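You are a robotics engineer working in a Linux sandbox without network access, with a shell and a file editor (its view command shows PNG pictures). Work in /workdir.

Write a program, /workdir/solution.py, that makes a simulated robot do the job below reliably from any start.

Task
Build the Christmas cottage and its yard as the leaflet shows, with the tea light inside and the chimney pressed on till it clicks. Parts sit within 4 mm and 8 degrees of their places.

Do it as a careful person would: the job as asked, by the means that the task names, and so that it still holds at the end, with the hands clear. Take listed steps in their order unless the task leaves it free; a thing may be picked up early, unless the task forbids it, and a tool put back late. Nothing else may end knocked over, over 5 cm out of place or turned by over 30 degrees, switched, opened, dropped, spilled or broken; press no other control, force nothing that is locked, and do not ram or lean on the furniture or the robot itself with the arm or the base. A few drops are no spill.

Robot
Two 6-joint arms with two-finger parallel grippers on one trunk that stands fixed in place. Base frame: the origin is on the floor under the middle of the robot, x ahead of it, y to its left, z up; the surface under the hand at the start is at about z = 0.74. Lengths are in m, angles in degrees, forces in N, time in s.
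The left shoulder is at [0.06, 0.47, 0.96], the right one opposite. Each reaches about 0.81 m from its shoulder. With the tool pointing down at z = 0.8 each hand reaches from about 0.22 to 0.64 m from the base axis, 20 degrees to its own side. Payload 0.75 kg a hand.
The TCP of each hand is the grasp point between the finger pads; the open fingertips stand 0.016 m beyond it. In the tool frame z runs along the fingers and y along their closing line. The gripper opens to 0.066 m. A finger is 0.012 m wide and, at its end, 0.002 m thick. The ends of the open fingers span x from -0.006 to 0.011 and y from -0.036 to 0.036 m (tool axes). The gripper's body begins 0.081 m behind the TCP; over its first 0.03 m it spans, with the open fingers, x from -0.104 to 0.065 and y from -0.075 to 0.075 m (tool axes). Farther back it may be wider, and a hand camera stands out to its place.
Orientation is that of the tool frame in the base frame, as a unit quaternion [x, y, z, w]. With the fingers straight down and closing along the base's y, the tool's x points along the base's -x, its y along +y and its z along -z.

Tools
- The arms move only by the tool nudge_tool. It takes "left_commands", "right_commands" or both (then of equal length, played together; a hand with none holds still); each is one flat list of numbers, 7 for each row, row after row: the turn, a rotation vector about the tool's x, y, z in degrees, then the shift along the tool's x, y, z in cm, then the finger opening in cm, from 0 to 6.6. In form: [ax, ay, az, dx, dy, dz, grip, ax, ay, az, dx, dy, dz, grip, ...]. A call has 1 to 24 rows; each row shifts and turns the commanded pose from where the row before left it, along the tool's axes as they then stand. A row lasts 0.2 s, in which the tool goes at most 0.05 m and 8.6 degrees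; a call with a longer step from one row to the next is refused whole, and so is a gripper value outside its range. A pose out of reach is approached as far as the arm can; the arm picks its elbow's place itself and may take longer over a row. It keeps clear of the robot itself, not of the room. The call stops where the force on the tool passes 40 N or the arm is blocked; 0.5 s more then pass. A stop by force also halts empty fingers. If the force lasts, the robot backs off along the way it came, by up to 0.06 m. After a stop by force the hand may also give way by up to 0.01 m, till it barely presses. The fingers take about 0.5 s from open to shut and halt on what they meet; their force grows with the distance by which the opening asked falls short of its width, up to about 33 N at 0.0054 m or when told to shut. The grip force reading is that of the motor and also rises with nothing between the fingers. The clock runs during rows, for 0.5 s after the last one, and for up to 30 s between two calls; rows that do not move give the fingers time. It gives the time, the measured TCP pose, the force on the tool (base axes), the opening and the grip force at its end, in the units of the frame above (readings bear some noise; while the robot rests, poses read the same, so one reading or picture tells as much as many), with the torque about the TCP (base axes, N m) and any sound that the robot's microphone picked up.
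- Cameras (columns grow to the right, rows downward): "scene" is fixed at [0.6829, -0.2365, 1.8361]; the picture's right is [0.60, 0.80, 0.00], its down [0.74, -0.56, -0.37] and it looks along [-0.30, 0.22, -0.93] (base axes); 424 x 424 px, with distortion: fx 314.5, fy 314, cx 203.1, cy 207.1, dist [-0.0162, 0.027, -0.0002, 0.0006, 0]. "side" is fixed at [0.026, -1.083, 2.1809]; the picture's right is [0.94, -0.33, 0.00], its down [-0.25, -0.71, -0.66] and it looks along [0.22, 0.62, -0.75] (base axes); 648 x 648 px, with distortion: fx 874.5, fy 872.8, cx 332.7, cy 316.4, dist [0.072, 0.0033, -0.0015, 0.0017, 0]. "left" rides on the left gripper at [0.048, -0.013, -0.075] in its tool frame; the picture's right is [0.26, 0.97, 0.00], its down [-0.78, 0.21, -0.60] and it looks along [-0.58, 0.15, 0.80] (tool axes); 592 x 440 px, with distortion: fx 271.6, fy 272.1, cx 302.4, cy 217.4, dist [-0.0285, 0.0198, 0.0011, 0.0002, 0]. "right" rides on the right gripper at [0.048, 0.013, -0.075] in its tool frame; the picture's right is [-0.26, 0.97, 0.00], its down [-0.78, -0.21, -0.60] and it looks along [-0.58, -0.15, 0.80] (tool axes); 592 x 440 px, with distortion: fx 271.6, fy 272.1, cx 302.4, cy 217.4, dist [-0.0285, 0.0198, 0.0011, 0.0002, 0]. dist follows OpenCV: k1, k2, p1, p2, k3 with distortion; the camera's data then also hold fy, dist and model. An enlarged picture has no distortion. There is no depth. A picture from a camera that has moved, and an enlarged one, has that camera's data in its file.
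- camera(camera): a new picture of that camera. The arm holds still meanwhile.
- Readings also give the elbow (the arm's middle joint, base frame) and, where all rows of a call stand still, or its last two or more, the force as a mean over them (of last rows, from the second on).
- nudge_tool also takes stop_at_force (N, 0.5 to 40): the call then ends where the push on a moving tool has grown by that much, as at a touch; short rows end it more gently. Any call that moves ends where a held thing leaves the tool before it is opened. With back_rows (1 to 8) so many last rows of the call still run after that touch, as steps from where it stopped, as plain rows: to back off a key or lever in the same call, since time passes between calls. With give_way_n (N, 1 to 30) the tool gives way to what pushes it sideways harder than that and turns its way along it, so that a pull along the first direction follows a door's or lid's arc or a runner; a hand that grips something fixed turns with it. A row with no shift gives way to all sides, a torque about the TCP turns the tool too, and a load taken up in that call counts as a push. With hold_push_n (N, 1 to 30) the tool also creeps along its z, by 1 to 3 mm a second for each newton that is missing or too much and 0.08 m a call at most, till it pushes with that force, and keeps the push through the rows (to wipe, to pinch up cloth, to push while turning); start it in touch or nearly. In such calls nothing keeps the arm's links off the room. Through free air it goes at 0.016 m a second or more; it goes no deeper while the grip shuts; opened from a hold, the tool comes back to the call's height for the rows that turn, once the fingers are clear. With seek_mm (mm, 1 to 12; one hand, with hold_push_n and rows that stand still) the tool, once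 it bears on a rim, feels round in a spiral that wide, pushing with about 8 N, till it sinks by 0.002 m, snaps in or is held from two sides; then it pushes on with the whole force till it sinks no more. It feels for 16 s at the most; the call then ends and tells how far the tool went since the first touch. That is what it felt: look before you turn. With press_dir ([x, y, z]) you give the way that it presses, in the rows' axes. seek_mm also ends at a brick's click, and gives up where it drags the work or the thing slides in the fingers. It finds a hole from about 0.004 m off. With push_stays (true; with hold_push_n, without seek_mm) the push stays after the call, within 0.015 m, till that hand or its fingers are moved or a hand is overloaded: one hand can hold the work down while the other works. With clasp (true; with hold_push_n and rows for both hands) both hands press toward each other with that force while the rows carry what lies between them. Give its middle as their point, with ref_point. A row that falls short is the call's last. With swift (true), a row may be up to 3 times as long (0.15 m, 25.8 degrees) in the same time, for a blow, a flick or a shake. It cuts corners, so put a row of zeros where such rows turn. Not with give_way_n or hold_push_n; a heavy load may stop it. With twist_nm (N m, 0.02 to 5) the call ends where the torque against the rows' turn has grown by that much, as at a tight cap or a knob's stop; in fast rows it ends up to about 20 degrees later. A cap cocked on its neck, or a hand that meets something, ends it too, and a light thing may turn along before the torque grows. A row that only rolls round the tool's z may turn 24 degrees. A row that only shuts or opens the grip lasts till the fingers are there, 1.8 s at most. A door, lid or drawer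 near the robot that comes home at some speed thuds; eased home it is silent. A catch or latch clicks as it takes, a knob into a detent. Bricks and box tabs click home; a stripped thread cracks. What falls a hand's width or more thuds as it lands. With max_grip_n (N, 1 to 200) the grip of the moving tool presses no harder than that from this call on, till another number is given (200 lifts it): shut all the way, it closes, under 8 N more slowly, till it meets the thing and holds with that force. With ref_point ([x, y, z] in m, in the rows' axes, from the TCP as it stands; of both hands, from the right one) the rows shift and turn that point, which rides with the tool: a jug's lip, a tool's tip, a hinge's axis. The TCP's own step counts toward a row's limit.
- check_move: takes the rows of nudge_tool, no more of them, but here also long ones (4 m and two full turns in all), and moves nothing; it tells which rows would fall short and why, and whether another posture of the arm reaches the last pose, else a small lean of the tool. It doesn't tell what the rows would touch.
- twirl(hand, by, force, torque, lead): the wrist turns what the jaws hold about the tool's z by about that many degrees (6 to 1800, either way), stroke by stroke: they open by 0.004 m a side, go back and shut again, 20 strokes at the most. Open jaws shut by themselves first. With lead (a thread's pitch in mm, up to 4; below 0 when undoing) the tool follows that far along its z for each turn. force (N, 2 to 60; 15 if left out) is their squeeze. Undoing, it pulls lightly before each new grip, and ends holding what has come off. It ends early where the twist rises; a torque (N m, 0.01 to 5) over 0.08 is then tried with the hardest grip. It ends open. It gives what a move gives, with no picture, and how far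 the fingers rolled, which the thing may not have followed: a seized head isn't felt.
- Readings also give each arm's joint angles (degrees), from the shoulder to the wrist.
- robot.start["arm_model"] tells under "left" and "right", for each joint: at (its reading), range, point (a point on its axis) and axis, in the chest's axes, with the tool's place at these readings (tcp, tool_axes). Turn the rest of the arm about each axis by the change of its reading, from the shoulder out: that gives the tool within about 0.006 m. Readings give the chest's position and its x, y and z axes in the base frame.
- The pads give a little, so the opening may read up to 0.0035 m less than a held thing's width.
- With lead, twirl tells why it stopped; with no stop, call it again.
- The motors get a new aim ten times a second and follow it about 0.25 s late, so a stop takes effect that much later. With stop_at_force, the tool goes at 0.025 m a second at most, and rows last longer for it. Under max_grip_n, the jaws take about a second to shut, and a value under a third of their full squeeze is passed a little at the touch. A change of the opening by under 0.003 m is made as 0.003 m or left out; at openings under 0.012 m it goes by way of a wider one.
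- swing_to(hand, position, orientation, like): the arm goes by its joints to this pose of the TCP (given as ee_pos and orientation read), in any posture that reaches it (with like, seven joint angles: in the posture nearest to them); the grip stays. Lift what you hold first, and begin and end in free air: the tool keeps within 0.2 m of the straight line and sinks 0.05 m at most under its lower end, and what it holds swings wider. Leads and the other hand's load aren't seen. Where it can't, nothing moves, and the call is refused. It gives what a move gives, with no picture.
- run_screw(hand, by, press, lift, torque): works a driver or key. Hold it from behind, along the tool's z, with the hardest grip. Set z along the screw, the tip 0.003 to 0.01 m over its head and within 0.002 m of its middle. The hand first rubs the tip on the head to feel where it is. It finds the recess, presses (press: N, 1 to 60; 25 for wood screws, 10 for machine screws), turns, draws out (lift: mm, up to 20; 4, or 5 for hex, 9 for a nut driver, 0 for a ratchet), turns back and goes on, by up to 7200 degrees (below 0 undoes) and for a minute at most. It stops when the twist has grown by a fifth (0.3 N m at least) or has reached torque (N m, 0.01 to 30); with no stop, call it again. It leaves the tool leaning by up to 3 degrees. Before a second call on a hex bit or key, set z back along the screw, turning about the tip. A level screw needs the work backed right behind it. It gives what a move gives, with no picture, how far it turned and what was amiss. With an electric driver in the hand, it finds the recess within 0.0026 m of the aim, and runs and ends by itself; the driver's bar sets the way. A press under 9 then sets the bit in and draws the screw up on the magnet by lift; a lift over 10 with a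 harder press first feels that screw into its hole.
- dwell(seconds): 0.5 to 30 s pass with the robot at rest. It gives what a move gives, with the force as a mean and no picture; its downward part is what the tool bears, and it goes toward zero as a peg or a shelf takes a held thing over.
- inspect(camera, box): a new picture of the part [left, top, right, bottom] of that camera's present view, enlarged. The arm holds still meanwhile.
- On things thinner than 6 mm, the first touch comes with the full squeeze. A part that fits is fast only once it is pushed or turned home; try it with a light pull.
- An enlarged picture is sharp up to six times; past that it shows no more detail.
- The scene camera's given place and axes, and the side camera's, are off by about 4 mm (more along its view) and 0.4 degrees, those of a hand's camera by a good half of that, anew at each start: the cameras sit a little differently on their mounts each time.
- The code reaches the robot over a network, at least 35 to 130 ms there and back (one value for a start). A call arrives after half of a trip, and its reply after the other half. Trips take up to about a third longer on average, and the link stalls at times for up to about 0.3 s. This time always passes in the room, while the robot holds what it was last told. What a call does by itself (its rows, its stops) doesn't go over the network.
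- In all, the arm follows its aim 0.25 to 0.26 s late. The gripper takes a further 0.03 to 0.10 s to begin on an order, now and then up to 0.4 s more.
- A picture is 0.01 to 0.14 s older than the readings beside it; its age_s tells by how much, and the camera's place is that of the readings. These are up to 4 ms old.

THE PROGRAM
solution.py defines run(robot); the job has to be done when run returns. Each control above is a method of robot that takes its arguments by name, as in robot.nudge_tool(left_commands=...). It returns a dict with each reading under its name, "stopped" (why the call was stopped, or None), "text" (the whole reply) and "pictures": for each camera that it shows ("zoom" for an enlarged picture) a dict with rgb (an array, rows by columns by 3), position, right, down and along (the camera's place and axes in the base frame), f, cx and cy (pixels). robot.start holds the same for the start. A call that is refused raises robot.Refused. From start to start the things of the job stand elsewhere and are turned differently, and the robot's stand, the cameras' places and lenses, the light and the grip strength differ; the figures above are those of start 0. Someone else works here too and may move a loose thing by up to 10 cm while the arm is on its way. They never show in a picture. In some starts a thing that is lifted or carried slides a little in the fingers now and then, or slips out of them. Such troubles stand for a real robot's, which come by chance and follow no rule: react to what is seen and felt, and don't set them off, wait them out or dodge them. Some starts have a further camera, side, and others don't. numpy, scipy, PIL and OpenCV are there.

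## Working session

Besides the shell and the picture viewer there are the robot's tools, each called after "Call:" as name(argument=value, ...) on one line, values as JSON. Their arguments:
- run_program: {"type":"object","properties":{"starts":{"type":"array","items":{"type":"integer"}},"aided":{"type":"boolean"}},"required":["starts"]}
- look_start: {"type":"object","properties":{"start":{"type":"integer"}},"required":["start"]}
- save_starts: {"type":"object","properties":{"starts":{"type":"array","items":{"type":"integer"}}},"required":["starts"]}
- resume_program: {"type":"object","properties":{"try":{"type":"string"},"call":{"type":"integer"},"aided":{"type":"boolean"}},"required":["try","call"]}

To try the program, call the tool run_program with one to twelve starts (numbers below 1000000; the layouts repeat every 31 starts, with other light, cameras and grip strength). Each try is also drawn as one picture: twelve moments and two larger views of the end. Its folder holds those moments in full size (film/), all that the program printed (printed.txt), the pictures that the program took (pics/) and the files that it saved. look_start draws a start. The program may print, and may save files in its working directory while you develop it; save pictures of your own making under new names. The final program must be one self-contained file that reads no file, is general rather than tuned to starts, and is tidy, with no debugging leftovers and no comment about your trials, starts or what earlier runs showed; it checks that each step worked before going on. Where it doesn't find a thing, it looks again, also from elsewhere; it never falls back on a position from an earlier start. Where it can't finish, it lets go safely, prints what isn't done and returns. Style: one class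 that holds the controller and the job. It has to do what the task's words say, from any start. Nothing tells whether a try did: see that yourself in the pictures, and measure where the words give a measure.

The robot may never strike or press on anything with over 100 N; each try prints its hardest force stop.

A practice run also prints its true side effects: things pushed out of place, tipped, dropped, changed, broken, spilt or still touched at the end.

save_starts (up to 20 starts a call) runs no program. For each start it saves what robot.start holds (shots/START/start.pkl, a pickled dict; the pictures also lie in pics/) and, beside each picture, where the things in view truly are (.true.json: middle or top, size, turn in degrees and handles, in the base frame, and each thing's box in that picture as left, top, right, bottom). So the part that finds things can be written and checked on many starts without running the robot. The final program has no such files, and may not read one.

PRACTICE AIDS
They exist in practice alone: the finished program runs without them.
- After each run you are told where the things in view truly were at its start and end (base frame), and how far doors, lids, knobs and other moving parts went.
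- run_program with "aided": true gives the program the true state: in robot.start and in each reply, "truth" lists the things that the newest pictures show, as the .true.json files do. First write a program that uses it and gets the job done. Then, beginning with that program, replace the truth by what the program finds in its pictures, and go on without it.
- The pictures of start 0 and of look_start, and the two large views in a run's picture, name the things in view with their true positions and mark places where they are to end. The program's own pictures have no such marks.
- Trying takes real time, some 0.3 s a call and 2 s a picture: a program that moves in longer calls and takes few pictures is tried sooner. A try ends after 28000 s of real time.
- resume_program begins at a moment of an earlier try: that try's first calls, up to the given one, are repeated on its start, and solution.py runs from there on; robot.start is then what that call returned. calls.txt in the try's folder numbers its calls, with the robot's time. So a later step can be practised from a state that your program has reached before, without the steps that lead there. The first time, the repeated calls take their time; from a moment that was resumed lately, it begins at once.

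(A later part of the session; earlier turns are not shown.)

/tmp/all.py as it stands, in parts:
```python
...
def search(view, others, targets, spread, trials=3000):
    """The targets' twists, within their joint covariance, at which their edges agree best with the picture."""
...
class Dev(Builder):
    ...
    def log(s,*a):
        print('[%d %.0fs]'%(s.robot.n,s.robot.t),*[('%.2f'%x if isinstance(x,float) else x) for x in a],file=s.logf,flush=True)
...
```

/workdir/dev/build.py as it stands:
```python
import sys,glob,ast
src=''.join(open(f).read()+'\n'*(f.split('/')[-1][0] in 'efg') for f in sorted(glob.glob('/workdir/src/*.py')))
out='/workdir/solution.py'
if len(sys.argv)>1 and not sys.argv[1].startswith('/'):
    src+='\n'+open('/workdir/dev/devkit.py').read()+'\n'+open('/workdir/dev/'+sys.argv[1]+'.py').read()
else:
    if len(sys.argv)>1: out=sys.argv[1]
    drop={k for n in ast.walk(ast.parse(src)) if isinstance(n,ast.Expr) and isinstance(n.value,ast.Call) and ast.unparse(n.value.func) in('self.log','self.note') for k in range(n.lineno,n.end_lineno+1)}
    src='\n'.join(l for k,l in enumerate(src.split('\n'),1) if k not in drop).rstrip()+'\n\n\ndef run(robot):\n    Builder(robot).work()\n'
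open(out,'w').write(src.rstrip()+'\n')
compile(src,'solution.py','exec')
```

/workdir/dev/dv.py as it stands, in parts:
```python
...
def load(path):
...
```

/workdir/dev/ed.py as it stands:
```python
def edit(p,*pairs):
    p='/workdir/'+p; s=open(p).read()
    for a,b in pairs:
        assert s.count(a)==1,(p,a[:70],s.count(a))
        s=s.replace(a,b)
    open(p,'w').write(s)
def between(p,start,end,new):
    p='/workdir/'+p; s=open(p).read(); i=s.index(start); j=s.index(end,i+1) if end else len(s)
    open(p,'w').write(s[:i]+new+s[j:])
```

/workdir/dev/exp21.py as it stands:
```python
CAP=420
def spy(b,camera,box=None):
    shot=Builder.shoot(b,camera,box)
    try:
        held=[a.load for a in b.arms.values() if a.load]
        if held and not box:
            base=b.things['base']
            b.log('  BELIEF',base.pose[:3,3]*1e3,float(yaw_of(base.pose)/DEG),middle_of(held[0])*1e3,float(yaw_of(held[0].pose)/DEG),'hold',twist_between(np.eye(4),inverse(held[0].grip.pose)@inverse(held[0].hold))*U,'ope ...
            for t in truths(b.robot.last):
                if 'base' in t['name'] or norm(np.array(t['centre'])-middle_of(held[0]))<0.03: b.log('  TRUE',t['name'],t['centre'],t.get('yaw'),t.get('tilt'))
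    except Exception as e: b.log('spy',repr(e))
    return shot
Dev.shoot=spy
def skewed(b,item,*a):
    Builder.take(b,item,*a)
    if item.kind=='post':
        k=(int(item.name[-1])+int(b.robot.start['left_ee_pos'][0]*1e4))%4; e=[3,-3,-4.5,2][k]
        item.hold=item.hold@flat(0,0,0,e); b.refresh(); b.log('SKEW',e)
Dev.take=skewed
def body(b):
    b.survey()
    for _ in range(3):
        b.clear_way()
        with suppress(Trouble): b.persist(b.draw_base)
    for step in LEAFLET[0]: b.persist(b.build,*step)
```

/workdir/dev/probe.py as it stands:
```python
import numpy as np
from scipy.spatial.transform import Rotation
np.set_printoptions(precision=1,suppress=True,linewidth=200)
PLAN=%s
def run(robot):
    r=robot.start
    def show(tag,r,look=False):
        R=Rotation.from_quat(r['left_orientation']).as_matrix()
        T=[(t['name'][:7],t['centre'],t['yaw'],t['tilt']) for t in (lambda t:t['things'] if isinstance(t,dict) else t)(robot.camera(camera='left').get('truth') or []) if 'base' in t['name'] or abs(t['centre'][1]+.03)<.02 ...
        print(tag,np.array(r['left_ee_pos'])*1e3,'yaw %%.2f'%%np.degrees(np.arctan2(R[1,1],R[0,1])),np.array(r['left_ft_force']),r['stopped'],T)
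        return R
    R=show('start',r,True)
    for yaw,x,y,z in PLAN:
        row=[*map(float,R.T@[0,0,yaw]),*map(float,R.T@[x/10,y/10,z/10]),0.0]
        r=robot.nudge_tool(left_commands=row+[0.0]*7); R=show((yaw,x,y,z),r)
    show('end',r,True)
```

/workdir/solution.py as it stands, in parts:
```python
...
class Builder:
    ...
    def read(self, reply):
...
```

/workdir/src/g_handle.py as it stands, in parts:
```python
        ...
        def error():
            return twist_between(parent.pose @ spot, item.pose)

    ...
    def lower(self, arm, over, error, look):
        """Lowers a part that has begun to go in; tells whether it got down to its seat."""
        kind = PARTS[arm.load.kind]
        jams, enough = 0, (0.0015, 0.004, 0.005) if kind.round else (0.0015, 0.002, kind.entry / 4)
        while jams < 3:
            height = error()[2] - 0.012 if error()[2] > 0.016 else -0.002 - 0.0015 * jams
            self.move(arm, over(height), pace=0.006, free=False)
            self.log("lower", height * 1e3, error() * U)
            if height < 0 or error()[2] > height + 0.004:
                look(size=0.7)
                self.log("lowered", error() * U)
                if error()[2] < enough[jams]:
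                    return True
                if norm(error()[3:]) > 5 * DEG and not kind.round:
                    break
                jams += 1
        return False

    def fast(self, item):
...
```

```bash
cd /workdir && export OMP_NUM_THREADS=1 && cp bak/final_053.py solution.py; for d in runs/059_*; do echo "## $d"; grep -E "SKEW|wiggle|\] press.* 10$|hover|lowered|RESULT|TROUBLE|reply|Error" $d/log.txt | cut -d' ' -f3- | sed 's/^hover.*/hover/; s/ grooves.*//; s/  */ /g' | tr '\n' '|' | sed 's/SKEW/\nSKEW/g'; echo; done
```

```text
## runs/059_start147

SKEW 2|hover|press [-0.55 0.23 4.51 -0.05 0.39 0.31] 10|lowered [-0.03 0.12 0.27 0.35 0.14 0.21]|RESULT post 1 [-0.06 0.43 -0.11 0.44 0.16 0.28]|
SKEW 3|hover|press [ 0.39 -0.68 13.07 -0.2 -0.26 0.05] 10|wiggle 2.50 [-0.31 2.86 -7.6 0.76 0.23 2.17]|lowered [ 0.19 -0.06 0.29 -0.44 -0.06 0.29]|RESULT post 2 [ 0.05 -0.04 -0.19 -0.5 -0.42 1.57]|
SKEW -3|hover|press [ 0.17 2.55 8.1 0.96 -1.05 -1.32] 10|lowered [ 0.94 -0.9 6.75 0.12 -0.09 -0.36]|lowered [ 1.22 -3.15 6.33 -0.98 0.23 -0.16]|lowered [ 0.99 -2.34 6.19 -0.47 0.63 0.14]|hover|press [-0.53 3.78 6.12 1.69 -1.14 -1.42] 10|lowered [ 0.45 0.09 4.84 0.26 0.01 -0.21]|lowered [ 0.67 -1.07 4.41 0.24 0.21 -0.43]|lowered [ 0.75 -1.38 3.85 0.23 0.32 -0.1 ]|hover|lowered [ 0.55 -0.84 5.01 0.07 0.09 -0.27]|lowered [ 0.72 -1.17 4.84 0.48 0.26 -0.31]|lowered [ 0.82 -1.58 4.41 0.01 0.62 0.2 ]|hover|lowered [ 0.5 -1.44 6.38 -0.09 -0.01 -0.35]|lowered [ 0.74 -1.86 5.91 0.18 0.3 0.12]|lowered [ 0.67 -1.64 5.67 0.25 0.65 0.29]|hover|lowered [ 0.88 -1.89 7.63 -0.02 0.06 -0.13]|lowered [ 0.78 -1.89 7.37 0.37 0.33 0.23]|lowered [ 0.84 -1.93 7.02 0.18 0.57 0.37]|TROUBLE the base is not where it was expected| reply ['stopped in row 6 (left hand): the arm was blocked; the commanded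 pose is now the measured one'] [-5.8, 6.2, -0.4] [-0.5, -0.6, -0.3]|TROUBLE the arm was stopped on its way| reply ['heard: thud, thud, thud']|TROUBLE the base can't be found| reply = self.ask(self.robot.inspect, camera=camera, box=box) if box else self.ask(self.robot.camera, camera=camera)| if s.n>CAP: raise RuntimeError('call cap')|cap|
## runs/059_start158

SKEW -4.50|hover|hover|hover|press [-0.07 1.27 7.06 0.23 -0.07 -0.14] 10|lowered [ 0.41 -0.02 -0.1 -0.42 -0.15 -0.05]|RESULT post 1 [ 0.14 -0.01 -0.22 0.11 -0.14 -0.86]|
SKEW 2|hover|press [ 0.04 0.71 7.73 -0.32 -0.13 0.37] 10|lowered [-0.13 0.31 -0.32 0.15 0.08 -0.04]|RESULT post 2 [-0.04 0.32 -0.07 0.44 0.11 -0.26]|
SKEW 3|hover|press [-0.09 -0.05 13.55 -0.06 -0.28 -0.12] 10|wiggle 2.50 [-0.11 0.95 -2.49 -0.03 0.21 2.01]|lowered [ 0.08 0.05 0.37 -0.61 -0.08 0.04]|RESULT post 3 [-0.07 -0.01 -0.02 -0.49 -0.36 0.74]|
SKEW -3|hover|press [-0.2 0.37 13.42 -0.01 -0.36 -0.31] 10|wiggle 2.50 [ 0.16 0.25 0.13 0.03 -0.2 1.92]|wiggle -2.50 [-1.22 3.41 -5.2 0.75 -0.2 -2.82]|lowered [ 0.24 0.09 1.78 -0.89 0.12 0.01]|lowered [ 0.22 -0.05 0.01 -0.67 0.16 0.11]|RESULT post 4 [ 0.03 -0.03 -0.02 -0.16 0.08 -0.19]|
## runs/059_start159

SKEW -4.50|hover|press [ 0.84 -0.38 12.43 0.09 -0.31 -0.56] 10|wiggle 2.50 [ 0.5 -0.22 -0.01 0.06 -0. 1.95]|wiggle -2.50 [ 1.47 0.3 -2.35 -0.02 -0.23 -2.64]|lowered [ 3.89 -2.75 8.65 -0.77 0.11 -0.64]|lowered [ 3.68 -2.55 8.64 -0.72 0.16 -0.63]|lowered [ 0.46 -0.32 8.42 2.57 3.77 -0.85]|hover|press [ 0.48 0.58 12.62 -0.01 -0.07 -0.26] 10|wiggle 2.50 [ 1.71 0.58 -0.52 0.12 -0.07 2.41]|wiggle -2.50 [-0.58 3.41 -8.76 0.85 0.15 -1.88]|lowered [ 0.06 1.29 1.15 0.17 0.52 -0.1 ]|RESULT post 1 [-0.41 0.27 -0.21 -0.13 0.23 -0.2 ]|
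SKEW 2|hover|press [ 0.25 -0.62 13.01 0.08 -0.23 0.02] 10|wiggle 2.50 [-1.1 3.68 -9.09 0.85 0.41 1.6 ]|lowered [ 0.06 -0.11 -0.18 -0.16 -0.2 -0.01]|RESULT post 2 [ 0.1 0.1 -0.14 -0.05 -0.03 1.25]|
SKEW 3|hover|press [-0.26 -0.04 13.37 0.1 0.32 0.05] 10|wiggle 2.50 [-2.83 0.5 -8.18 0.08 0.47 2.55]|lowered [-0.04 -0.3 0.38 0.4 -0.33 -0.07]|RESULT post 3 [ 0.44 0.15 -0.09 0.04 -0.29 1.18]|
SKEW -3|hover|hover|press [ 0.25 0.71 13.43 -0.09 0.01 -0.33] 10|wiggle 2.50 [ 0.8 -0.48 -0.02 -0.07 -0.23 1.97]|wiggle -2.50 [-0.47 3.05 -6.12 0.62 0.08 -2.53]|lowered [ 0.24 0.17 0.52 -0.27 0.15 -0.05]|RESULT post 4 [-0.06 0.3 -0.12 0.06 0.07 1.72]|
## runs/059_start186

SKEW -3|hover|press [ 0.43 -0.47 12.97 -0.2 -0.16 -0.04] 10|wiggle 2.50 [ 0.03 0.44 -0.06 0.47 -0.18 1.47]|wiggle -2.50 [-0.68 3.48 -7.4 0.98 -0.25 -2.76]|lowered [ 0.32 0.1 2.19 -1.03 0.04 0.13]|lowered [ 0.17 -0.31 -0.18 -0.25 0.19 0.19]|RESULT post 1 [ 0.08 -0.18 -0.05 -0.7 -0.45 3.57]|
SKEW -4.50|hover|press [-0.35 0.62 5.83 0.13 -0.2 -0.42] 10|lowered [-0.04 0.23 0.33 -0.11 -0.26 -0.32]|RESULT post 2 [-0.1 0.04 -0.16 -0.21 0.35 1.13]|
SKEW 2|hover|hover|press [-0.18 -0.69 13.38 0.23 -0.22 -0.23] 10|wiggle 2.50 [-0.27 1.83 -7.37 0.39 0.18 1.43]|lowered [-0.03 -0.1 0.28 0.38 0.14 -0.09]|RESULT post 3 [-0.09 -0.12 -0.24 -0.17 -0.16 1.39]|
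SKEW 3|hover|press [-0.35 -0.12 13.36 -0.01 -0.14 0.34] 10|wiggle 2.50 [ 0.08 1.02 -7.57 0.11 -0.25 1.59]|lowered [-0.29 -0.11 0.08 0.01 0.3 0.11]|RESULT post 4 [-0.33 0. 0.08 -0.02 0.12 -0.15]|
## runs/059_start187

SKEW -4.50|hover|hover|press [ 0.82 -0.67 12.89 -0.26 -0.36 -0.17] 10|wiggle 2.50 [-0.04 -0.3 -0.31 -0.12 -0.22 1.37]|wiggle -2.50 [-0.1 -0.39 -0.57 -0.09 0.2 -2.12]|wiggle 4.50 [-0.4 -1.54 -0.7 -0.47 -0.2 2.36]|wiggle -4.50 [-1.77 1.63 -8.43 0.64 0.81 -3.67]|lowered [-0.17 0.39 -0.42 0.01 0. -0.31]|RESULT post 1 [ 0.01 0.44 -0.47 0.14 0.02 -0.59]|
SKEW 2|hover|press [ 0.19 -0.59 13.14 0.53 -0.61 -0.02] 10|wiggle 2.50 [-0.05 2.82 -9.26 0.64 0.22 1.53]|lowered [ 0.08 -0.02 0.33 -0.4 -0.07 0.47]|RESULT post 2 [ 0.09 -0.2 -0.18 -0.38 -0.23 1.6 ]|
SKEW 3|hover|press [ 1.31 -0. 13.45 0.5 -0.82 -0.54] 10|wiggle 2.50 [-0.35 2.44 -7.36 0.45 -0.1 1.86]|lowered [ 0.57 0.77 0.73 -1.19 0.47 0.38]|RESULT post 3 [ 0.08 0.12 -0.07 -0.31 0.05 -0.4 ]|
SKEW -3|hover|hover|press [ 0.85 -0.39 13.13 -0.18 -0.14 -0.28] 10|wiggle 2.50 [ 0.31 -0.04 0.04 -0.13 -0.15 1.84]|wiggle -2.50 [-2.45 0.69 -6.57 0.35 0.53 -2.09]|lowered [ 0.11 0.04 0.12 0.39 -0.11 -0.3 ]|RESULT post 4 [ 0.43 0.24 -0. 0.04 -0.21 1.8 ]|
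```

```bash
cd /workdir && export OMP_NUM_THREADS=1 && n=$(grep -n "TROUBLE the base is not" runs/059_start147/log.txt | cut -d: -f1); awk '/===== post 3/{f=1} f' runs/059_start147/log.txt | grep -E "TRUE|hover|lowered|TROUBLE" | cut -d' ' -f1,3- | uniq | sed 's/snowy yard //; s/grooved corner //; s/  */ /g' | head -90 | paste - - - | cut -c1-200; sed -n "$((n-8)),$((n+14))p" runs/059_start147/log.txt | cut -c1-200; python - <<'E'
import glob,re,collections,numpy as np
for f in sorted(glob.glob('runs/0[345]*/log.txt')):
    if '059_' in f or f<'runs/036': continue
    cur=None;z=[]
    for l in open(f):
        m=re.search(r'===== ([a-z ]+?( \d)?) \d+s real',l)
        if m: cur=m[1]
        m=re.search(r'\] lowered \[(.*)\]',l)
        if m: z.append(round(float(m[1].split()[2]),1))
        if '] hover' in l and z: z.append('up')
        if 'RESULT' in l or 'TROUBLE' in l:
            if len(z)>2 or (len(z)>1 and 'post' in (cur or '')): print(f[5:-8],cur,*z,'T' if 'TROUBLE' in l else '')
            z=[]
print(len([f for f in glob.glob('runs/0[345]*/log.txt') if f>'runs/036']))
E
```

```text
[184 TRUE base [0.369, 0.022, 0.752] -98.00 0	[184 TRUE post [0.434, -0.038, 0.829] 85.00 1	[185 TRUE base [0.369, 0.022, 0.752] -98.00 0
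[185 TRUE post [0.434, -0.038, 0.829] 85.00 1	[187 TRUE base [0.369, 0.022, 0.752] -98.00 0	[187 TRUE post [0.433, -0.04, 0.816] 85.00 0
[189 TRUE base [0.369, 0.022, 0.752] -98.00 0	[189 TRUE post [0.433, -0.04, 0.816] 85.00 0	[192 hover [ 0.66 -0.32 19.13 -0.07 -0.03 0.11]
[197 TRUE base [0.369, 0.022, 0.752] -98.00 0	[197 TRUE post [0.433, -0.042, 0.794] 83.00 2	[198 TRUE base [0.369, 0.022, 0.752] -98.00 0
[198 TRUE post [0.433, -0.042, 0.794] 83.00 2	[198 lowered [ 0.94 -0.9 6.75 0.12 -0.09 -0.36]	[200 TRUE base [0.369, 0.022, 0.752] -98.00 0
[200 TRUE post [0.434, -0.043, 0.794] 82.00 3	[201 TRUE base [0.369, 0.022, 0.752] -98.00 0	[201 TRUE post [0.434, -0.043, 0.794] 82.00 3
[201 lowered [ 1.22 -3.15 6.33 -0.98 0.23 -0.16]	[203 TRUE base [0.369, 0.022, 0.752] -98.00 0	[203 TRUE post [0.434, -0.043, 0.793] 82.00 3
[204 TRUE base [0.369, 0.022, 0.752] -98.00 0	[204 TRUE post [0.434, -0.043, 0.793] 82.00 3	[204 lowered [ 0.99 -2.34 6.19 -0.47 0.63 0.14]
[206 TRUE base [0.369, 0.022, 0.752] -98.00 0	[206 TRUE post [0.434, -0.045, 0.822] 83.00 1	[207 TRUE base [0.369, 0.022, 0.752] -98.00 0
[207 TRUE post [0.434, -0.045, 0.822] 83.00 1	[210 hover [ 0.56 -0.32 19.12 -0.2 -0.27 -0.11]	[215 TRUE base [0.369, 0.022, 0.752] -98.00 0
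[215 TRUE post [0.433, -0.041, 0.792] 84.00 0	[216 TRUE base [0.369, 0.022, 0.752] -98.00 0	[216 TRUE post [0.433, -0.041, 0.792] 83.00 1
[216 lowered [ 0.45 0.09 4.84 0.26 0.01 -0.21]	[218 TRUE base [0.369, 0.022, 0.752] -98.00 0	[218 TRUE post [0.433, -0.042, 0.792] 82.00 2
[219 TRUE base [0.369, 0.022, 0.752] -98.00 0	[219 TRUE post [0.433, -0.042, 0.792] 82.00 2	[219 lowered [ 0.67 -1.07 4.41 0.24 0.21 -0.43]
[221 TRUE base [0.369, 0.022, 0.752] -98.00 0	[221 TRUE post [0.433, -0.042, 0.791] 82.00 2	[222 TRUE base [0.369, 0.022, 0.752] -98.00 0
[222 TRUE post [0.433, -0.042, 0.791] 82.00 2	[222 lowered [ 0.75 -1.38 3.85 0.23 0.32 -0.1 ]	[224 TRUE base [0.369, 0.021, 0.752] -98.00 0
[224 TRUE post [0.434, -0.044, 0.823] 83.00 1	[225 TRUE base [0.369, 0.021, 0.752] -98.00 0	[225 TRUE post [0.434, -0.044, 0.823] 83.00 1
[228 hover [-1.32 -0.22 17.29 0.07 0.35 0.23]	[232 TRUE base [0.369, 0.021, 0.752] -98.00 0	[232 TRUE post [0.433, -0.042, 0.792] 83.00 1
[233 TRUE base [0.369, 0.021, 0.752] -98.00 0	[233 TRUE post [0.433, -0.042, 0.792] 83.00 1	[233 lowered [ 0.55 -0.84 5.01 0.07 0.09 -0.27]
[235 TRUE base [0.369, 0.021, 0.752] -98.00 0	[235 TRUE post [0.434, -0.043, 0.792] 82.00 2	[236 TRUE base [0.369, 0.021, 0.752] -98.00 0
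[236 TRUE post [0.434, -0.043, 0.792] 82.00 2	[236 lowered [ 0.72 -1.17 4.84 0.48 0.26 -0.31]	[238 TRUE base [0.369, 0.021, 0.752] -98.00 0
[238 TRUE post [0.434, -0.043, 0.792] 82.00 3	[239 TRUE base [0.369, 0.021, 0.752] -98.00 0	[239 TRUE post [0.434, -0.043, 0.792] 82.00 3
[239 lowered [ 0.82 -1.58 4.41 0.01 0.62 0.2 ]	[241 TRUE base [0.369, 0.021, 0.752] -98.00 0	[241 TRUE post [0.435, -0.044, 0.823] 83.00 1
[242 TRUE base [0.369, 0.021, 0.752] -98.00 0	[242 TRUE post [0.435, -0.044, 0.823] 83.00 1	[245 hover [-0.4 -0.03 17.85 -0.01 -0.08 -0.1 ]
[249 TRUE base [0.369, 0.021, 0.752] -98.00 0	[249 TRUE post [0.433, -0.042, 0.794] 83.00 2	[250 TRUE base [0.369, 0.021, 0.752] -98.00 0
[250 TRUE post [0.433, -0.042, 0.794] 83.00 2	[250 lowered [ 0.5 -1.44 6.38 -0.09 -0.01 -0.35]	[252 TRUE base [0.369, 0.021, 0.752] -98.00 0
[252 TRUE post [0.434, -0.043, 0.793] 82.00 3	[253 TRUE base [0.369, 0.021, 0.752] -98.00 0	[253 TRUE post [0.434, -0.043, 0.793] 82.00 3
[253 lowered [ 0.74 -1.86 5.91 0.18 0.3 0.12]	[255 TRUE base [0.369, 0.021, 0.752] -98.00 0	[255 TRUE post [0.434, -0.043, 0.793] 82.00 3
[256 TRUE base [0.369, 0.021, 0.752] -98.00 0	[256 TRUE post [0.434, -0.043, 0.793] 82.00 3	[256 lowered [ 0.67 -1.64 5.67 0.25 0.65 0.29]
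[258 TRUE base [0.369, 0.021, 0.752] -98.00 0	[258 TRUE post [0.434, -0.044, 0.822] 83.00 2	[259 TRUE base [0.369, 0.021, 0.752] -98.00 0
[259 TRUE post [0.434, -0.044, 0.822] 83.00 2	[261 TRUE base [0.369, 0.021, 0.752] -98.00 0	[261 TRUE post [0.434, -0.042, 0.816] 83.00 1
[280 429s]   see#100 r sur 1.6 ~boar:29/29(0.1) ~rack:6/14(0.1) ~post3:33/39(2.1) !base:0.00 !post 1:0.00 !post 2:0.00
[280 429s]   doubt
[280 429s]   doubt
[280 429s]   see#101 l sur 2.8 boar:41/42(0.3) post3:65/94(2.3) !base:0.06 !post 2:0.25
[280 429s]   seek#102 base 0.16>0.31
[282 429s]   seek#103 post 3 0.62>0.82 -> [ 0.73 -1.46 -1.22 -0.94 -1.02 -0.37]
[282 429s]   see#104 r sur 0.3 post3:108/133(0.4) 
[282 429s]   see#105 l sur 1.5 post3:164/194(0.9) 
[282 429s] TROUBLE the base is not where it was expected
[283 436s]   doubt
[284 438s]   reply ['stopped in row 6 (left hand): the arm was blocked; the commanded pose is now the measured one'] [-5.8, 6.2, -0.4] [-0.5, -0.6, -0.3]
[284 438s] TROUBLE the arm was stopped on its way
[286 441s]   doubt
[291 456s]   BELIEF [370.92  21.97 760.06] -97.86 [ 262.64  321.55 1005.57] 149.05 hold [  4.05  -0.22   5.4   -2.17 -15.16  -3.02] open 17.7
[291 456s]   TRUE snowy yard base [0.269, 0.253, 0.905] -40.00 58
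[291 456s]   TRUE grooved corner post [0.285, 0.31, 0.999] 146.00 44
[294 456s]   BELIEF [370.92  21.97 760.06] -97.86 [ 262.47  322.07 1005.5 ] 148.89 hold [  4.05  -0.22   5.4   -2.17 -15.16  -3.02] open 17.7
[294 456s]   TRUE snowy yard base [0.269, 0.253, 0.904] -41.00 58
[294 456s]   TRUE grooved corner post [0.285, 0.31, 0.998] 146.00 44
[295 456s]   BELIEF [370.92  21.97 760.06] -97.86 [ 262.47  322.07 1005.5 ] 148.89 hold [  4.05  -0.22   5.4   -2.17 -15.16  -3.02] open 17.7
[295 456s]   TRUE snowy yard base [0.269, 0.254, 0.904] -41.00 58
[295 456s]   TRUE grooved corner post [0.285, 0.31, 0.998] 146.00 43
[295 456s] BOARD base 29 0.24 0.25 [293.91 247.07 760.  ] 113.96
036_start29 post 3 1.8 0.3 
038_start48 post 1 4.4 1.9 
038_start58 post 3 2.2 -0.2 
042_start11 window wall 51.2 up up 59.7 up 56.4 up 58.1 up 55.6 up 54.8 up 48.3 up 64.9 up up T
042_start11 roof 7.7 up -0.9 
042_start13 door wall 62.4 up up up up up up T
042_start2 gable 1 13.2 8.2 6.7 
042_start9 window wall 58.0 up up 54.9 up up up up 42.8 42.3 42.2 T
042_start9 lamp 12.3 11.6 12.2 up -0.3 
043_start13 post 2 1.5 0.4 
043_start9 post 1 1.6 -0.2 
052_start200 post 2 2.7 -0.7 
052_start214 post 2 3.8 0.2 
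052_start214 door wall 62.9 up 0.3 
053_start149 post 4 2.9 -0.5 
053_start151 lamp 8.2 9.6 9.6 up up -0.1 
053_start184 window wall 3.7 2.4 1.5 
053_start184 roof 7.5 2.6 0.8 
054_start144 post 2 2.6 0.3 
81
```

```bash
cd /workdir && awk -F'[[ ]' '$2>=261 && $2<=280' runs/059_start147/log.txt | grep -v BELIEF | uniq | sed 's/snowy yard //; s/grooved corner //; s/  */ /g' | cut -c1-130; sed -n '/def look/,/def survey/p' src/f_find.py | head -70
```

```text
[261 415s] TRUE base [0.369, 0.021, 0.752] -98.00 0
[261 415s] TRUE post [0.434, -0.042, 0.816] 83.00 1
[263 415s] TRUE base [0.369, 0.021, 0.752] -98.00 0
[263 415s] TRUE post [0.434, -0.042, 0.816] 83.00 1
[264 415s] see#92 r sur 2.7 base:378/450(0.5) boar:29/29(0.3) rack:19/24(0.7) post3:136/138(0.8) 
[264 415s] see#93 l sur 1.7 base:157/163(0.2) boar:108/108(0.3) post3:177/184(0.2) 
[266 419s] hover [-1.15 0.3 14.69 0.3 0.28 -0.13]
[267 420s] touch [-0.99 -0.32 13.87 0.15 0.13 -0.06]
[268 421s] press [-0.86 1.19 8.62 1.03 -0.81 -0.86] 4
[269 422s] lower -2.00 [ 1.23 -3.52 7.77 -0.87 -0.39 -0.1 ]
[270 422s] TRUE base [0.369, 0.021, 0.752] -98.00 0
[270 422s] TRUE post [0.434, -0.043, 0.795] 83.00 3
[271 422s] TRUE base [0.369, 0.021, 0.752] -98.00 0
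[271 422s] TRUE post [0.434, -0.043, 0.795] 83.00 3
[271 422s] see#94 r sur 1.4 base:139/151(0.5) boar:29/29(0.1) rack:10/16(0.2) post3:28/32(1.0) 
[271 422s] see#95 l sur 2.1 base:73/78(0.4) boar:26/27(0.4) post3:76/81(1.0) 
[271 422s] lowered [ 0.88 -1.89 7.63 -0.02 0.06 -0.13]
[272 424s] lower -3.50 [ 0.53 -3.56 7.07 -0.74 0.17 0.35]
[273 424s] TRUE base [0.369, 0.021, 0.752] -98.00 0
[273 424s] TRUE post [0.434, -0.044, 0.795] 82.00 4
[274 424s] TRUE base [0.369, 0.021, 0.752] -98.00 0
[274 424s] TRUE post [0.434, -0.044, 0.795] 82.00 4
[274 424s] see#96 r sur 1.0 base:133/146(0.3) boar:29/29(0.1) rack:11/16(0.2) post3:31/33(0.8) 
[274 424s] see#97 l sur 1.4 base:73/78(0.4) boar:28/29(0.3) post3:72/75(0.9) 
[274 424s] lowered [ 0.78 -1.89 7.37 0.37 0.33 0.23]
[275 426s] lower -5.00 [ 1.26 -3.81 6.23 -0.92 0.32 0.49]
[276 426s] TRUE base [0.369, 0.021, 0.752] -98.00 0
[276 426s] TRUE post [0.434, -0.044, 0.795] 82.00 4
[277 426s] TRUE base [0.369, 0.021, 0.752] -98.00 0
[277 426s] TRUE post [0.434, -0.044, 0.795] 82.00 4
[277 426s] see#98 r sur 1.4 base:140/154(0.4) boar:29/29(0.1) rack:11/15(0.2) post3:32/33(1.3) 
[277 426s] see#99 l sur 1.0 base:75/80(0.4) boar:31/32(0.3) post3:72/83(0.6) 
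[277 426s] lowered [ 0.84 -1.93 7.02 0.18 0.57 0.37]
[279 429s] TRUE base [0.369, 0.022, 0.76] -98.00 4
[279 429s] TRUE post [0.433, -0.041, 0.808] 83.00 2
[280 429s] TRUE base [0.369, 0.022, 0.76] -98.00 4
[280 429s] TRUE post [0.433, -0.041, 0.808] 83.00 2
[280 429s] doubt
[280 429s] see#100 r sur 1.6 ~boar:29/29(0.1) ~rack:6/14(0.1) ~post3:33/39(2.1) !base:0.00 !post 1:0.00 !post 2:0.00
[280 429s] doubt
[280 429s] see#101 l sur 2.8 boar:41/42(0.3) post3:65/94(2.3) !base:0.06 !post 2:0.25
[280 429s] seek#102 base 0.16>0.31
    def look(self, arms, focus, close=None):
        """Corrects the estimate by these hands' pictures, enlarged round some points if they are given.

        A thing of the focus that doesn't show well where it is expected is looked for around there. Gives those not found.
        """
        shots = [self.shoot(arm.hand) if close is None else self.enlarge(self.shoot(arm.hand), close) for arm in arms]
        shares = self.observe_all(shots)
        for item in focus:
            if self.seek(shots, item):
                shares.update(self.observe_all(shots, self.family(item)))
        return [item.name for item in focus if shares.get(item.name, 1) < 0.5]

    def seek(self, shots, item):
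        """Tries the ways in which a thing may have slid, and takes one that fits the shots clearly better, if any."""
        members, (pivot, twists) = self.family(item), self.leeway(item)
        others = self.others(*members)

        def fitted(twist):
            change = twisted(pivot, twist) @ inverse(pivot)
            first, *borne = (moved(member, change @ member.pose) for member in members)
            root = 2.5 * lever((first.pose - pivot)[:3, 3]) @ twists
            fit = align([self.aimed(shot).views[0 if item.kind in BOARDS else -1] for shot in shots], others + borne, [first],
                        root @ root.T + spread_of(0.4, 0.2), np.zeros(6), (12, 7, 4, 2.5) if twist.any() else (4, 2.5))
            return Record(pose=twisted(first.pose, fit.change), found=fit.found[0],
                          share=(fit.found[0] + 15) / (fit.seen[0] + 20))

        if fitted(np.zeros(6)).share > (0.86 if item.holder else 0.74):
            return False
        for shot in shots:
            if len(shot.views) == 1 and item.kind not in BOARDS:
                self.enlarge(shot, skin_of(item))
        present = fitted(np.zeros(6))
        fits = [fitted(size * twist) for twist in twists.T for size in (-16, -12, -8, -4, 4, 8, 12, 16)
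                if abs(size) * norm(twist * np.repeat([1, 2 * item.shape.radius], 3)) > 2.5 * MM]
        best = max([present] + [fit for fit in fits if fit.found >= present.found and not self.buried(item, fit.pose)],
                   key=lambda fit: fit.share - norm((fit.pose - item.pose)[:3, 3]) / 0.5)
        self.note("%.2f>%.2f" % (present.share, best.share))
        if best.share < max(present.share + 0.12 / len(shots), 0.55):
            return False
        change = twisted(item.pose, difference(item.kind, item.pose, best.pose)) @ inverse(item.pose)
        for member in members:
            member.pose = change @ member.pose
        if item.holder:
            item.hold = inverse(item.holder.tool) @ item.pose
        self.unsettle(item, 2)
        return True

    def buried(self, item, frame):
        """Whether more of a thing than its pegs would be in the ground, were it there."""
        points = carry(frame, item.shape.skin[item.shape.skin[:, 2] >= 0])
        return np.any(points[:, 2] < ground(self.supports(), points) - 3 * MM)

    def taken(self, item, frame):
        """Whether much of a thing would be inside another one whose pose is known, were it there."""
        def inside(other):
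            points = carry(inverse(other.pose) @ frame, item.shape.patches[:, :3])
            return np.min([outside(body, points) for body in other.shape.solids], 0) < 2 * MM

        return any(inside(other).mean() > 0.5 for other in self.things.values()
                   if other.sure and other is not item and other.kind not in BOARDS)

    def leeway(self, item):
        """A pivot, and as columns the twists about it by which a thing may slide a little, in the fingers or where it stands."""
        if not item.holder:
            lengthwise = 2 if item.kind == "roof" else 0.7
            spread = spread_of((1, 1, 0), (0, 0, 0.4)) if item.kind in BOARDS else spread_of((lengthwise, 0.7, 0.7), 1)
            return pose(None, item.pose[:3, 3]), both(item.pose[:3, :3]) @ np.sqrt(spread)
        tool = item.holder.tool
        level = unit(np.cross(tool[:3, 1], Z))
        axes = linalg.block_diag(np.c_[level, tool[:3, 1], np.cross(level, tool[:3, 1])], tool[:3, :3])
```

```bash
cd /workdir && sed -i 's/abs(t\[.centre.\]\[1\]+.03)<.02/abs(t["centre"][1]+.044)<.01/; s/for yaw,x,y,z in PLAN/for yaw,x,y,z,g in PLAN/; s/z\/10\]),0.0\]/z\/10]),g]/; s/row+\[0.0\]\*7/row+[0.0]*6+[g]/; s/show((yaw,x,y,z),r)/show((yaw,x,y,z,g),r,True)/' dev/probe.py && python - <<'E'
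open('/workdir/solution.py','w').write(open('/workdir/dev/probe.py').read()%([(0,0,0,0,3.4)]*3,))
E
```

```text
(no output)
```

Call:
resume_program(try="059_start147", call=275, aided=true)

```text
start 147: the program ran to its end; ended at 431 s after 8 calls; force stops 0; side effects: none; picture: runs/060_start147/film.png
truly, at the start (base frame, m): snowy yard base middle [0.502, 0.008, 0.752], turned -98.0 degrees; grooved corner post middle [0.352, 0.406, 0.785], turned -81.0 degrees; grooved corner post middle [0.362, 0.34, 0.785], turned -81.0 degrees; grooved corner post middle [0.373, 0.275, 0.785], turned -81.0 degrees; grooved corner post middle [0.383, 0.21, 0.785], turned -81.0 degrees; door wall middle [0.417, 0.38, 0.793], turned -81.0 degrees; window wall middle [0.437, 0.252, 0.793], turned -81.0 degrees; gable wall middle [0.473, 0.409, 0.812], turned -81.0 degrees; gable wall middle [0.547, 0.42, 0.812], turned -81.0 degrees; battery tea light middle [0.385, -0.218, 0.776], turned -173.0 degrees; cottage roof middle [0.565, 0.272, 0.794], turned -177.0 degrees; picket fence middle [0.402, -0.421, 0.77], turned -74.0 degrees; picket fence middle [0.455, -0.406, 0.77], turned -74.0 degrees; green brush tree middle [0.549, -0.208, 0.804], turned -74.0 degrees; pink brush tree middle [0.572, -0.29, 0.786], turned -74.0 degrees; red brush tree middle [0.615, -0.511, 0.754], turned 6.0 degrees
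truly, at the end (base frame, m): snowy yard base middle [0.37, 0.021, 0.752], turned -98.0 degrees; grooved corner post middle [0.352, 0.406, 0.785], turned -81.0 degrees; grooved corner post middle [0.434, -0.042, 0.787], turned 82.0 degrees; grooved corner post middle [0.36, -0.032, 0.788], turned -8.0 degrees; grooved corner post middle [0.375, 0.073, 0.787], turned -99.0 degrees; door wall middle [0.417, 0.38, 0.793], turned -81.0 degrees; window wall middle [0.436, 0.252, 0.793], turned -81.0 degrees; gable wall middle [0.473, 0.409, 0.812], turned -81.0 degrees; gable wall middle [0.547, 0.42, 0.812], turned -81.0 degrees; battery tea light middle [0.385, -0.218, 0.776], turned -173.0 degrees; cottage roof middle [0.565, 0.272, 0.794], turned -177.0 degrees; picket fence middle [0.402, -0.421, 0.77], turned -74.0 degrees; picket fence middle [0.455, -0.406, 0.77], turned -74.0 degrees; green brush tree middle [0.549, -0.208, 0.804], turned -74.0 degrees; pink brush tree middle [0.572, -0.29, 0.786], turned -74.0 degrees; red brush tree middle [0.615, -0.511, 0.754], turned 6.0 degrees
start [433.4 -47.1 821.9] yaw -4.53 [-1.6  4.4 15.7] None [('snowy y', [0.369, 0.021, 0.752], -98.0, 0), ('grooved', [0.434, -0.044, 0.795], 82.0, 4)]
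(0, 0, 0, 0, 3.4) [433.3 -46.9 821.8] yaw -4.59 [ 2.  -0.9  0.1] None [('snowy y', [0.37, 0.021, 0.752], -98.0, 0), ('grooved', [0.434, -0.042, 0.787], 82.0, 0)]
(0, 0, 0, 0, 3.4) [433.3 -46.9 821.8] yaw -4.59 [ 0.5 -1.2  0.4] None [('snowy y', [0.37, 0.021, 0.752], -98.0, 0), ('grooved', [0.434, -0.042, 0.787], 82.0, 0)]
(0, 0, 0, 0, 3.4) [433.3 -46.9 821.8] yaw -4.59 [ 0.9 -1.2  0.1] None [('snowy y', [0.37, 0.021, 0.752], -98.0, 0), ('grooved', [0.434, -0.042, 0.787], 82.0, 0)]
end [433.3 -46.9 821.8] yaw -4.59 [ 0.9 -1.2  0.1] None [('snowy y', [0.37, 0.021, 0.752], -98.0, 0), ('grooved', [0.434, -0.042, 0.787], 82.0, 0)]
```

```bash
cd /workdir && python - <<'E'
open('/workdir/solution.py','w').write(open('/workdir/dev/probe.py').read()%([(a,0,0,0,0.) for a in (2.5,-5,7,-8,3.5)]+[(0,0,0,0,3.4)],))
E
```

```text
(no output)
```

Call:
resume_program(try="059_start147", call=275, aided=true)

```text
start 147: the program ran to its end; ended at 433 s after 14 calls; force stops 0; side effects: none; picture: runs/061_start147/film.png
truly, at the start (base frame, m): snowy yard base middle [0.502, 0.008, 0.752], turned -98.0 degrees; grooved corner post middle [0.352, 0.406, 0.785], turned -81.0 degrees; grooved corner post middle [0.362, 0.34, 0.785], turned -81.0 degrees; grooved corner post middle [0.373, 0.275, 0.785], turned -81.0 degrees; grooved corner post middle [0.383, 0.21, 0.785], turned -81.0 degrees; door wall middle [0.417, 0.38, 0.793], turned -81.0 degrees; window wall middle [0.437, 0.252, 0.793], turned -81.0 degrees; gable wall middle [0.473, 0.409, 0.812], turned -81.0 degrees; gable wall middle [0.547, 0.42, 0.812], turned -81.0 degrees; battery tea light middle [0.385, -0.218, 0.776], turned -173.0 degrees; cottage roof middle [0.565,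 0.272, 0.794], turned -177.0 degrees; picket fence middle [0.402, -0.421, 0.77], turned -74.0 degrees; picket fence middle [0.455, -0.406, 0.77], turned -74.0 degrees; green brush tree middle [0.549, -0.208, 0.804], turned -74.0 degrees; pink brush tree middle [0.572, -0.29, 0.786], turned -74.0 degrees; red brush tree middle [0.615, -0.511, 0.754], turned 6.0 degrees
truly, at the end (base frame, m): snowy yard base middle [0.369, 0.021, 0.752], turned -98.0 degrees; grooved corner post middle [0.352, 0.406, 0.785], turned -81.0 degrees; grooved corner post middle [0.433, -0.042, 0.787], turned 83.0 degrees; grooved corner post middle [0.36, -0.031, 0.788], turned -8.0 degrees; grooved corner post middle [0.375, 0.074, 0.787], turned -99.0 degrees; door wall middle [0.417, 0.38, 0.793], turned -81.0 degrees; window wall middle [0.436, 0.252, 0.793], turned -81.0 degrees; gable wall middle [0.473, 0.409, 0.812], turned -81.0 degrees; gable wall middle [0.547, 0.42, 0.812], turned -81.0 degrees; battery tea light middle [0.385, -0.218, 0.776], turned -173.0 degrees; cottage roof middle [0.565, 0.272, 0.794], turned -177.0 degrees; picket fence middle [0.402, -0.421, 0.77], turned -74.0 degrees; picket fence middle [0.455, -0.406, 0.77], turned -74.0 degrees; green brush tree middle [0.549, -0.208, 0.804], turned -74.0 degrees; pink brush tree middle [0.572, -0.29, 0.786], turned -74.0 degrees; red brush tree middle [0.615, -0.511, 0.754], turned 6.0 degrees
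start [433.4 -47.1 821.9] yaw -4.53 [-1.6  4.4 15.7] None [('snowy y', [0.369, 0.021, 0.752], -98.0, 0), ('grooved', [0.434, -0.044, 0.795], 82.0, 4)]
(2.5, 0, 0, 0, 0.0) [432.3 -48.1 817.7] yaw -2.89 [ 1.   0.1 11.2] None [('snowy y', [0.37, 0.021, 0.752], -98.0, 0), ('grooved', [0.434, -0.044, 0.795], 82.0, 3)]
(-5, 0, 0, 0, 0.0) [430.8 -44.3 811.8] yaw -6.94 [-4.9  3.1  3.3] None [('snowy y', [0.369, 0.021, 0.752], -98.0, 0), ('grooved', [0.433, -0.041, 0.788], 82.0, 1)]
(7, 0, 0, 0, 0.0) [431.7 -45.9 810.5] yaw -1.23 [ 4.  -1.8  8.4] None [('snowy y', [0.369, 0.021, 0.752], -98.0, 0), ('grooved', [0.433, -0.042, 0.787], 84.0, 0)]
(-8, 0, 0, 0, 0.0) [431.1 -44.3 810.8] yaw -7.80 [-5.6  3.8  3.4] None [('snowy y', [0.369, 0.021, 0.752], -98.0, 0), ('grooved', [0.433, -0.041, 0.788], 81.0, 1)]
(3.5, 0, 0, 0, 0.0) [431.9 -45.2 810.5] yaw -5.27 [2.6 0.2 9.9] None [('snowy y', [0.369, 0.021, 0.752], -98.0, 0), ('grooved', [0.433, -0.042, 0.788], 84.0, 0)]
(0, 0, 0, 0, 3.4) [431.8 -45.2 810.5] yaw -5.45 [ 2.7 -1.3 -0.6] None [('snowy y', [0.369, 0.021, 0.752], -98.0, 0), ('grooved', [0.433, -0.042, 0.787], 83.0, 0)]
end [431.8 -45.2 810.5] yaw -5.45 [ 2.7 -1.3 -0.6] None [('snowy y', [0.369, 0.021, 0.752], -98.0, 0), ('grooved', [0.433, -0.042, 0.787], 83.0, 0)]
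```

```bash
cd /workdir && cp bak/final_053.py solution.py
```

```text
(no output)
```

```bash
cd /workdir && export OMP_NUM_THREADS=1 && python - <<'E'
import sys; sys.path.insert(0,'dev')
from ed import edit
edit('src/g_handle.py',
('''        """Lowers a part that has begun to go in; tells whether it got down to its seat."""
''','''        """Lowers a part that has begun to go in; tells whether it can be let go.

        A post that is cocked in its socket slides home when the fingers open; pulled out, it might lift the base.
        """
'''),
('''                jams += 1
        return False
''','''                jams += 1
        return arm.load.kind == "post" and error()[2] < kind.entry - 0.004
'''))
E
sed -i 's/^CAP=420/CAP=330/' dev/exp21.py; python dev/build.py exp21
```

```text
(no output)
```

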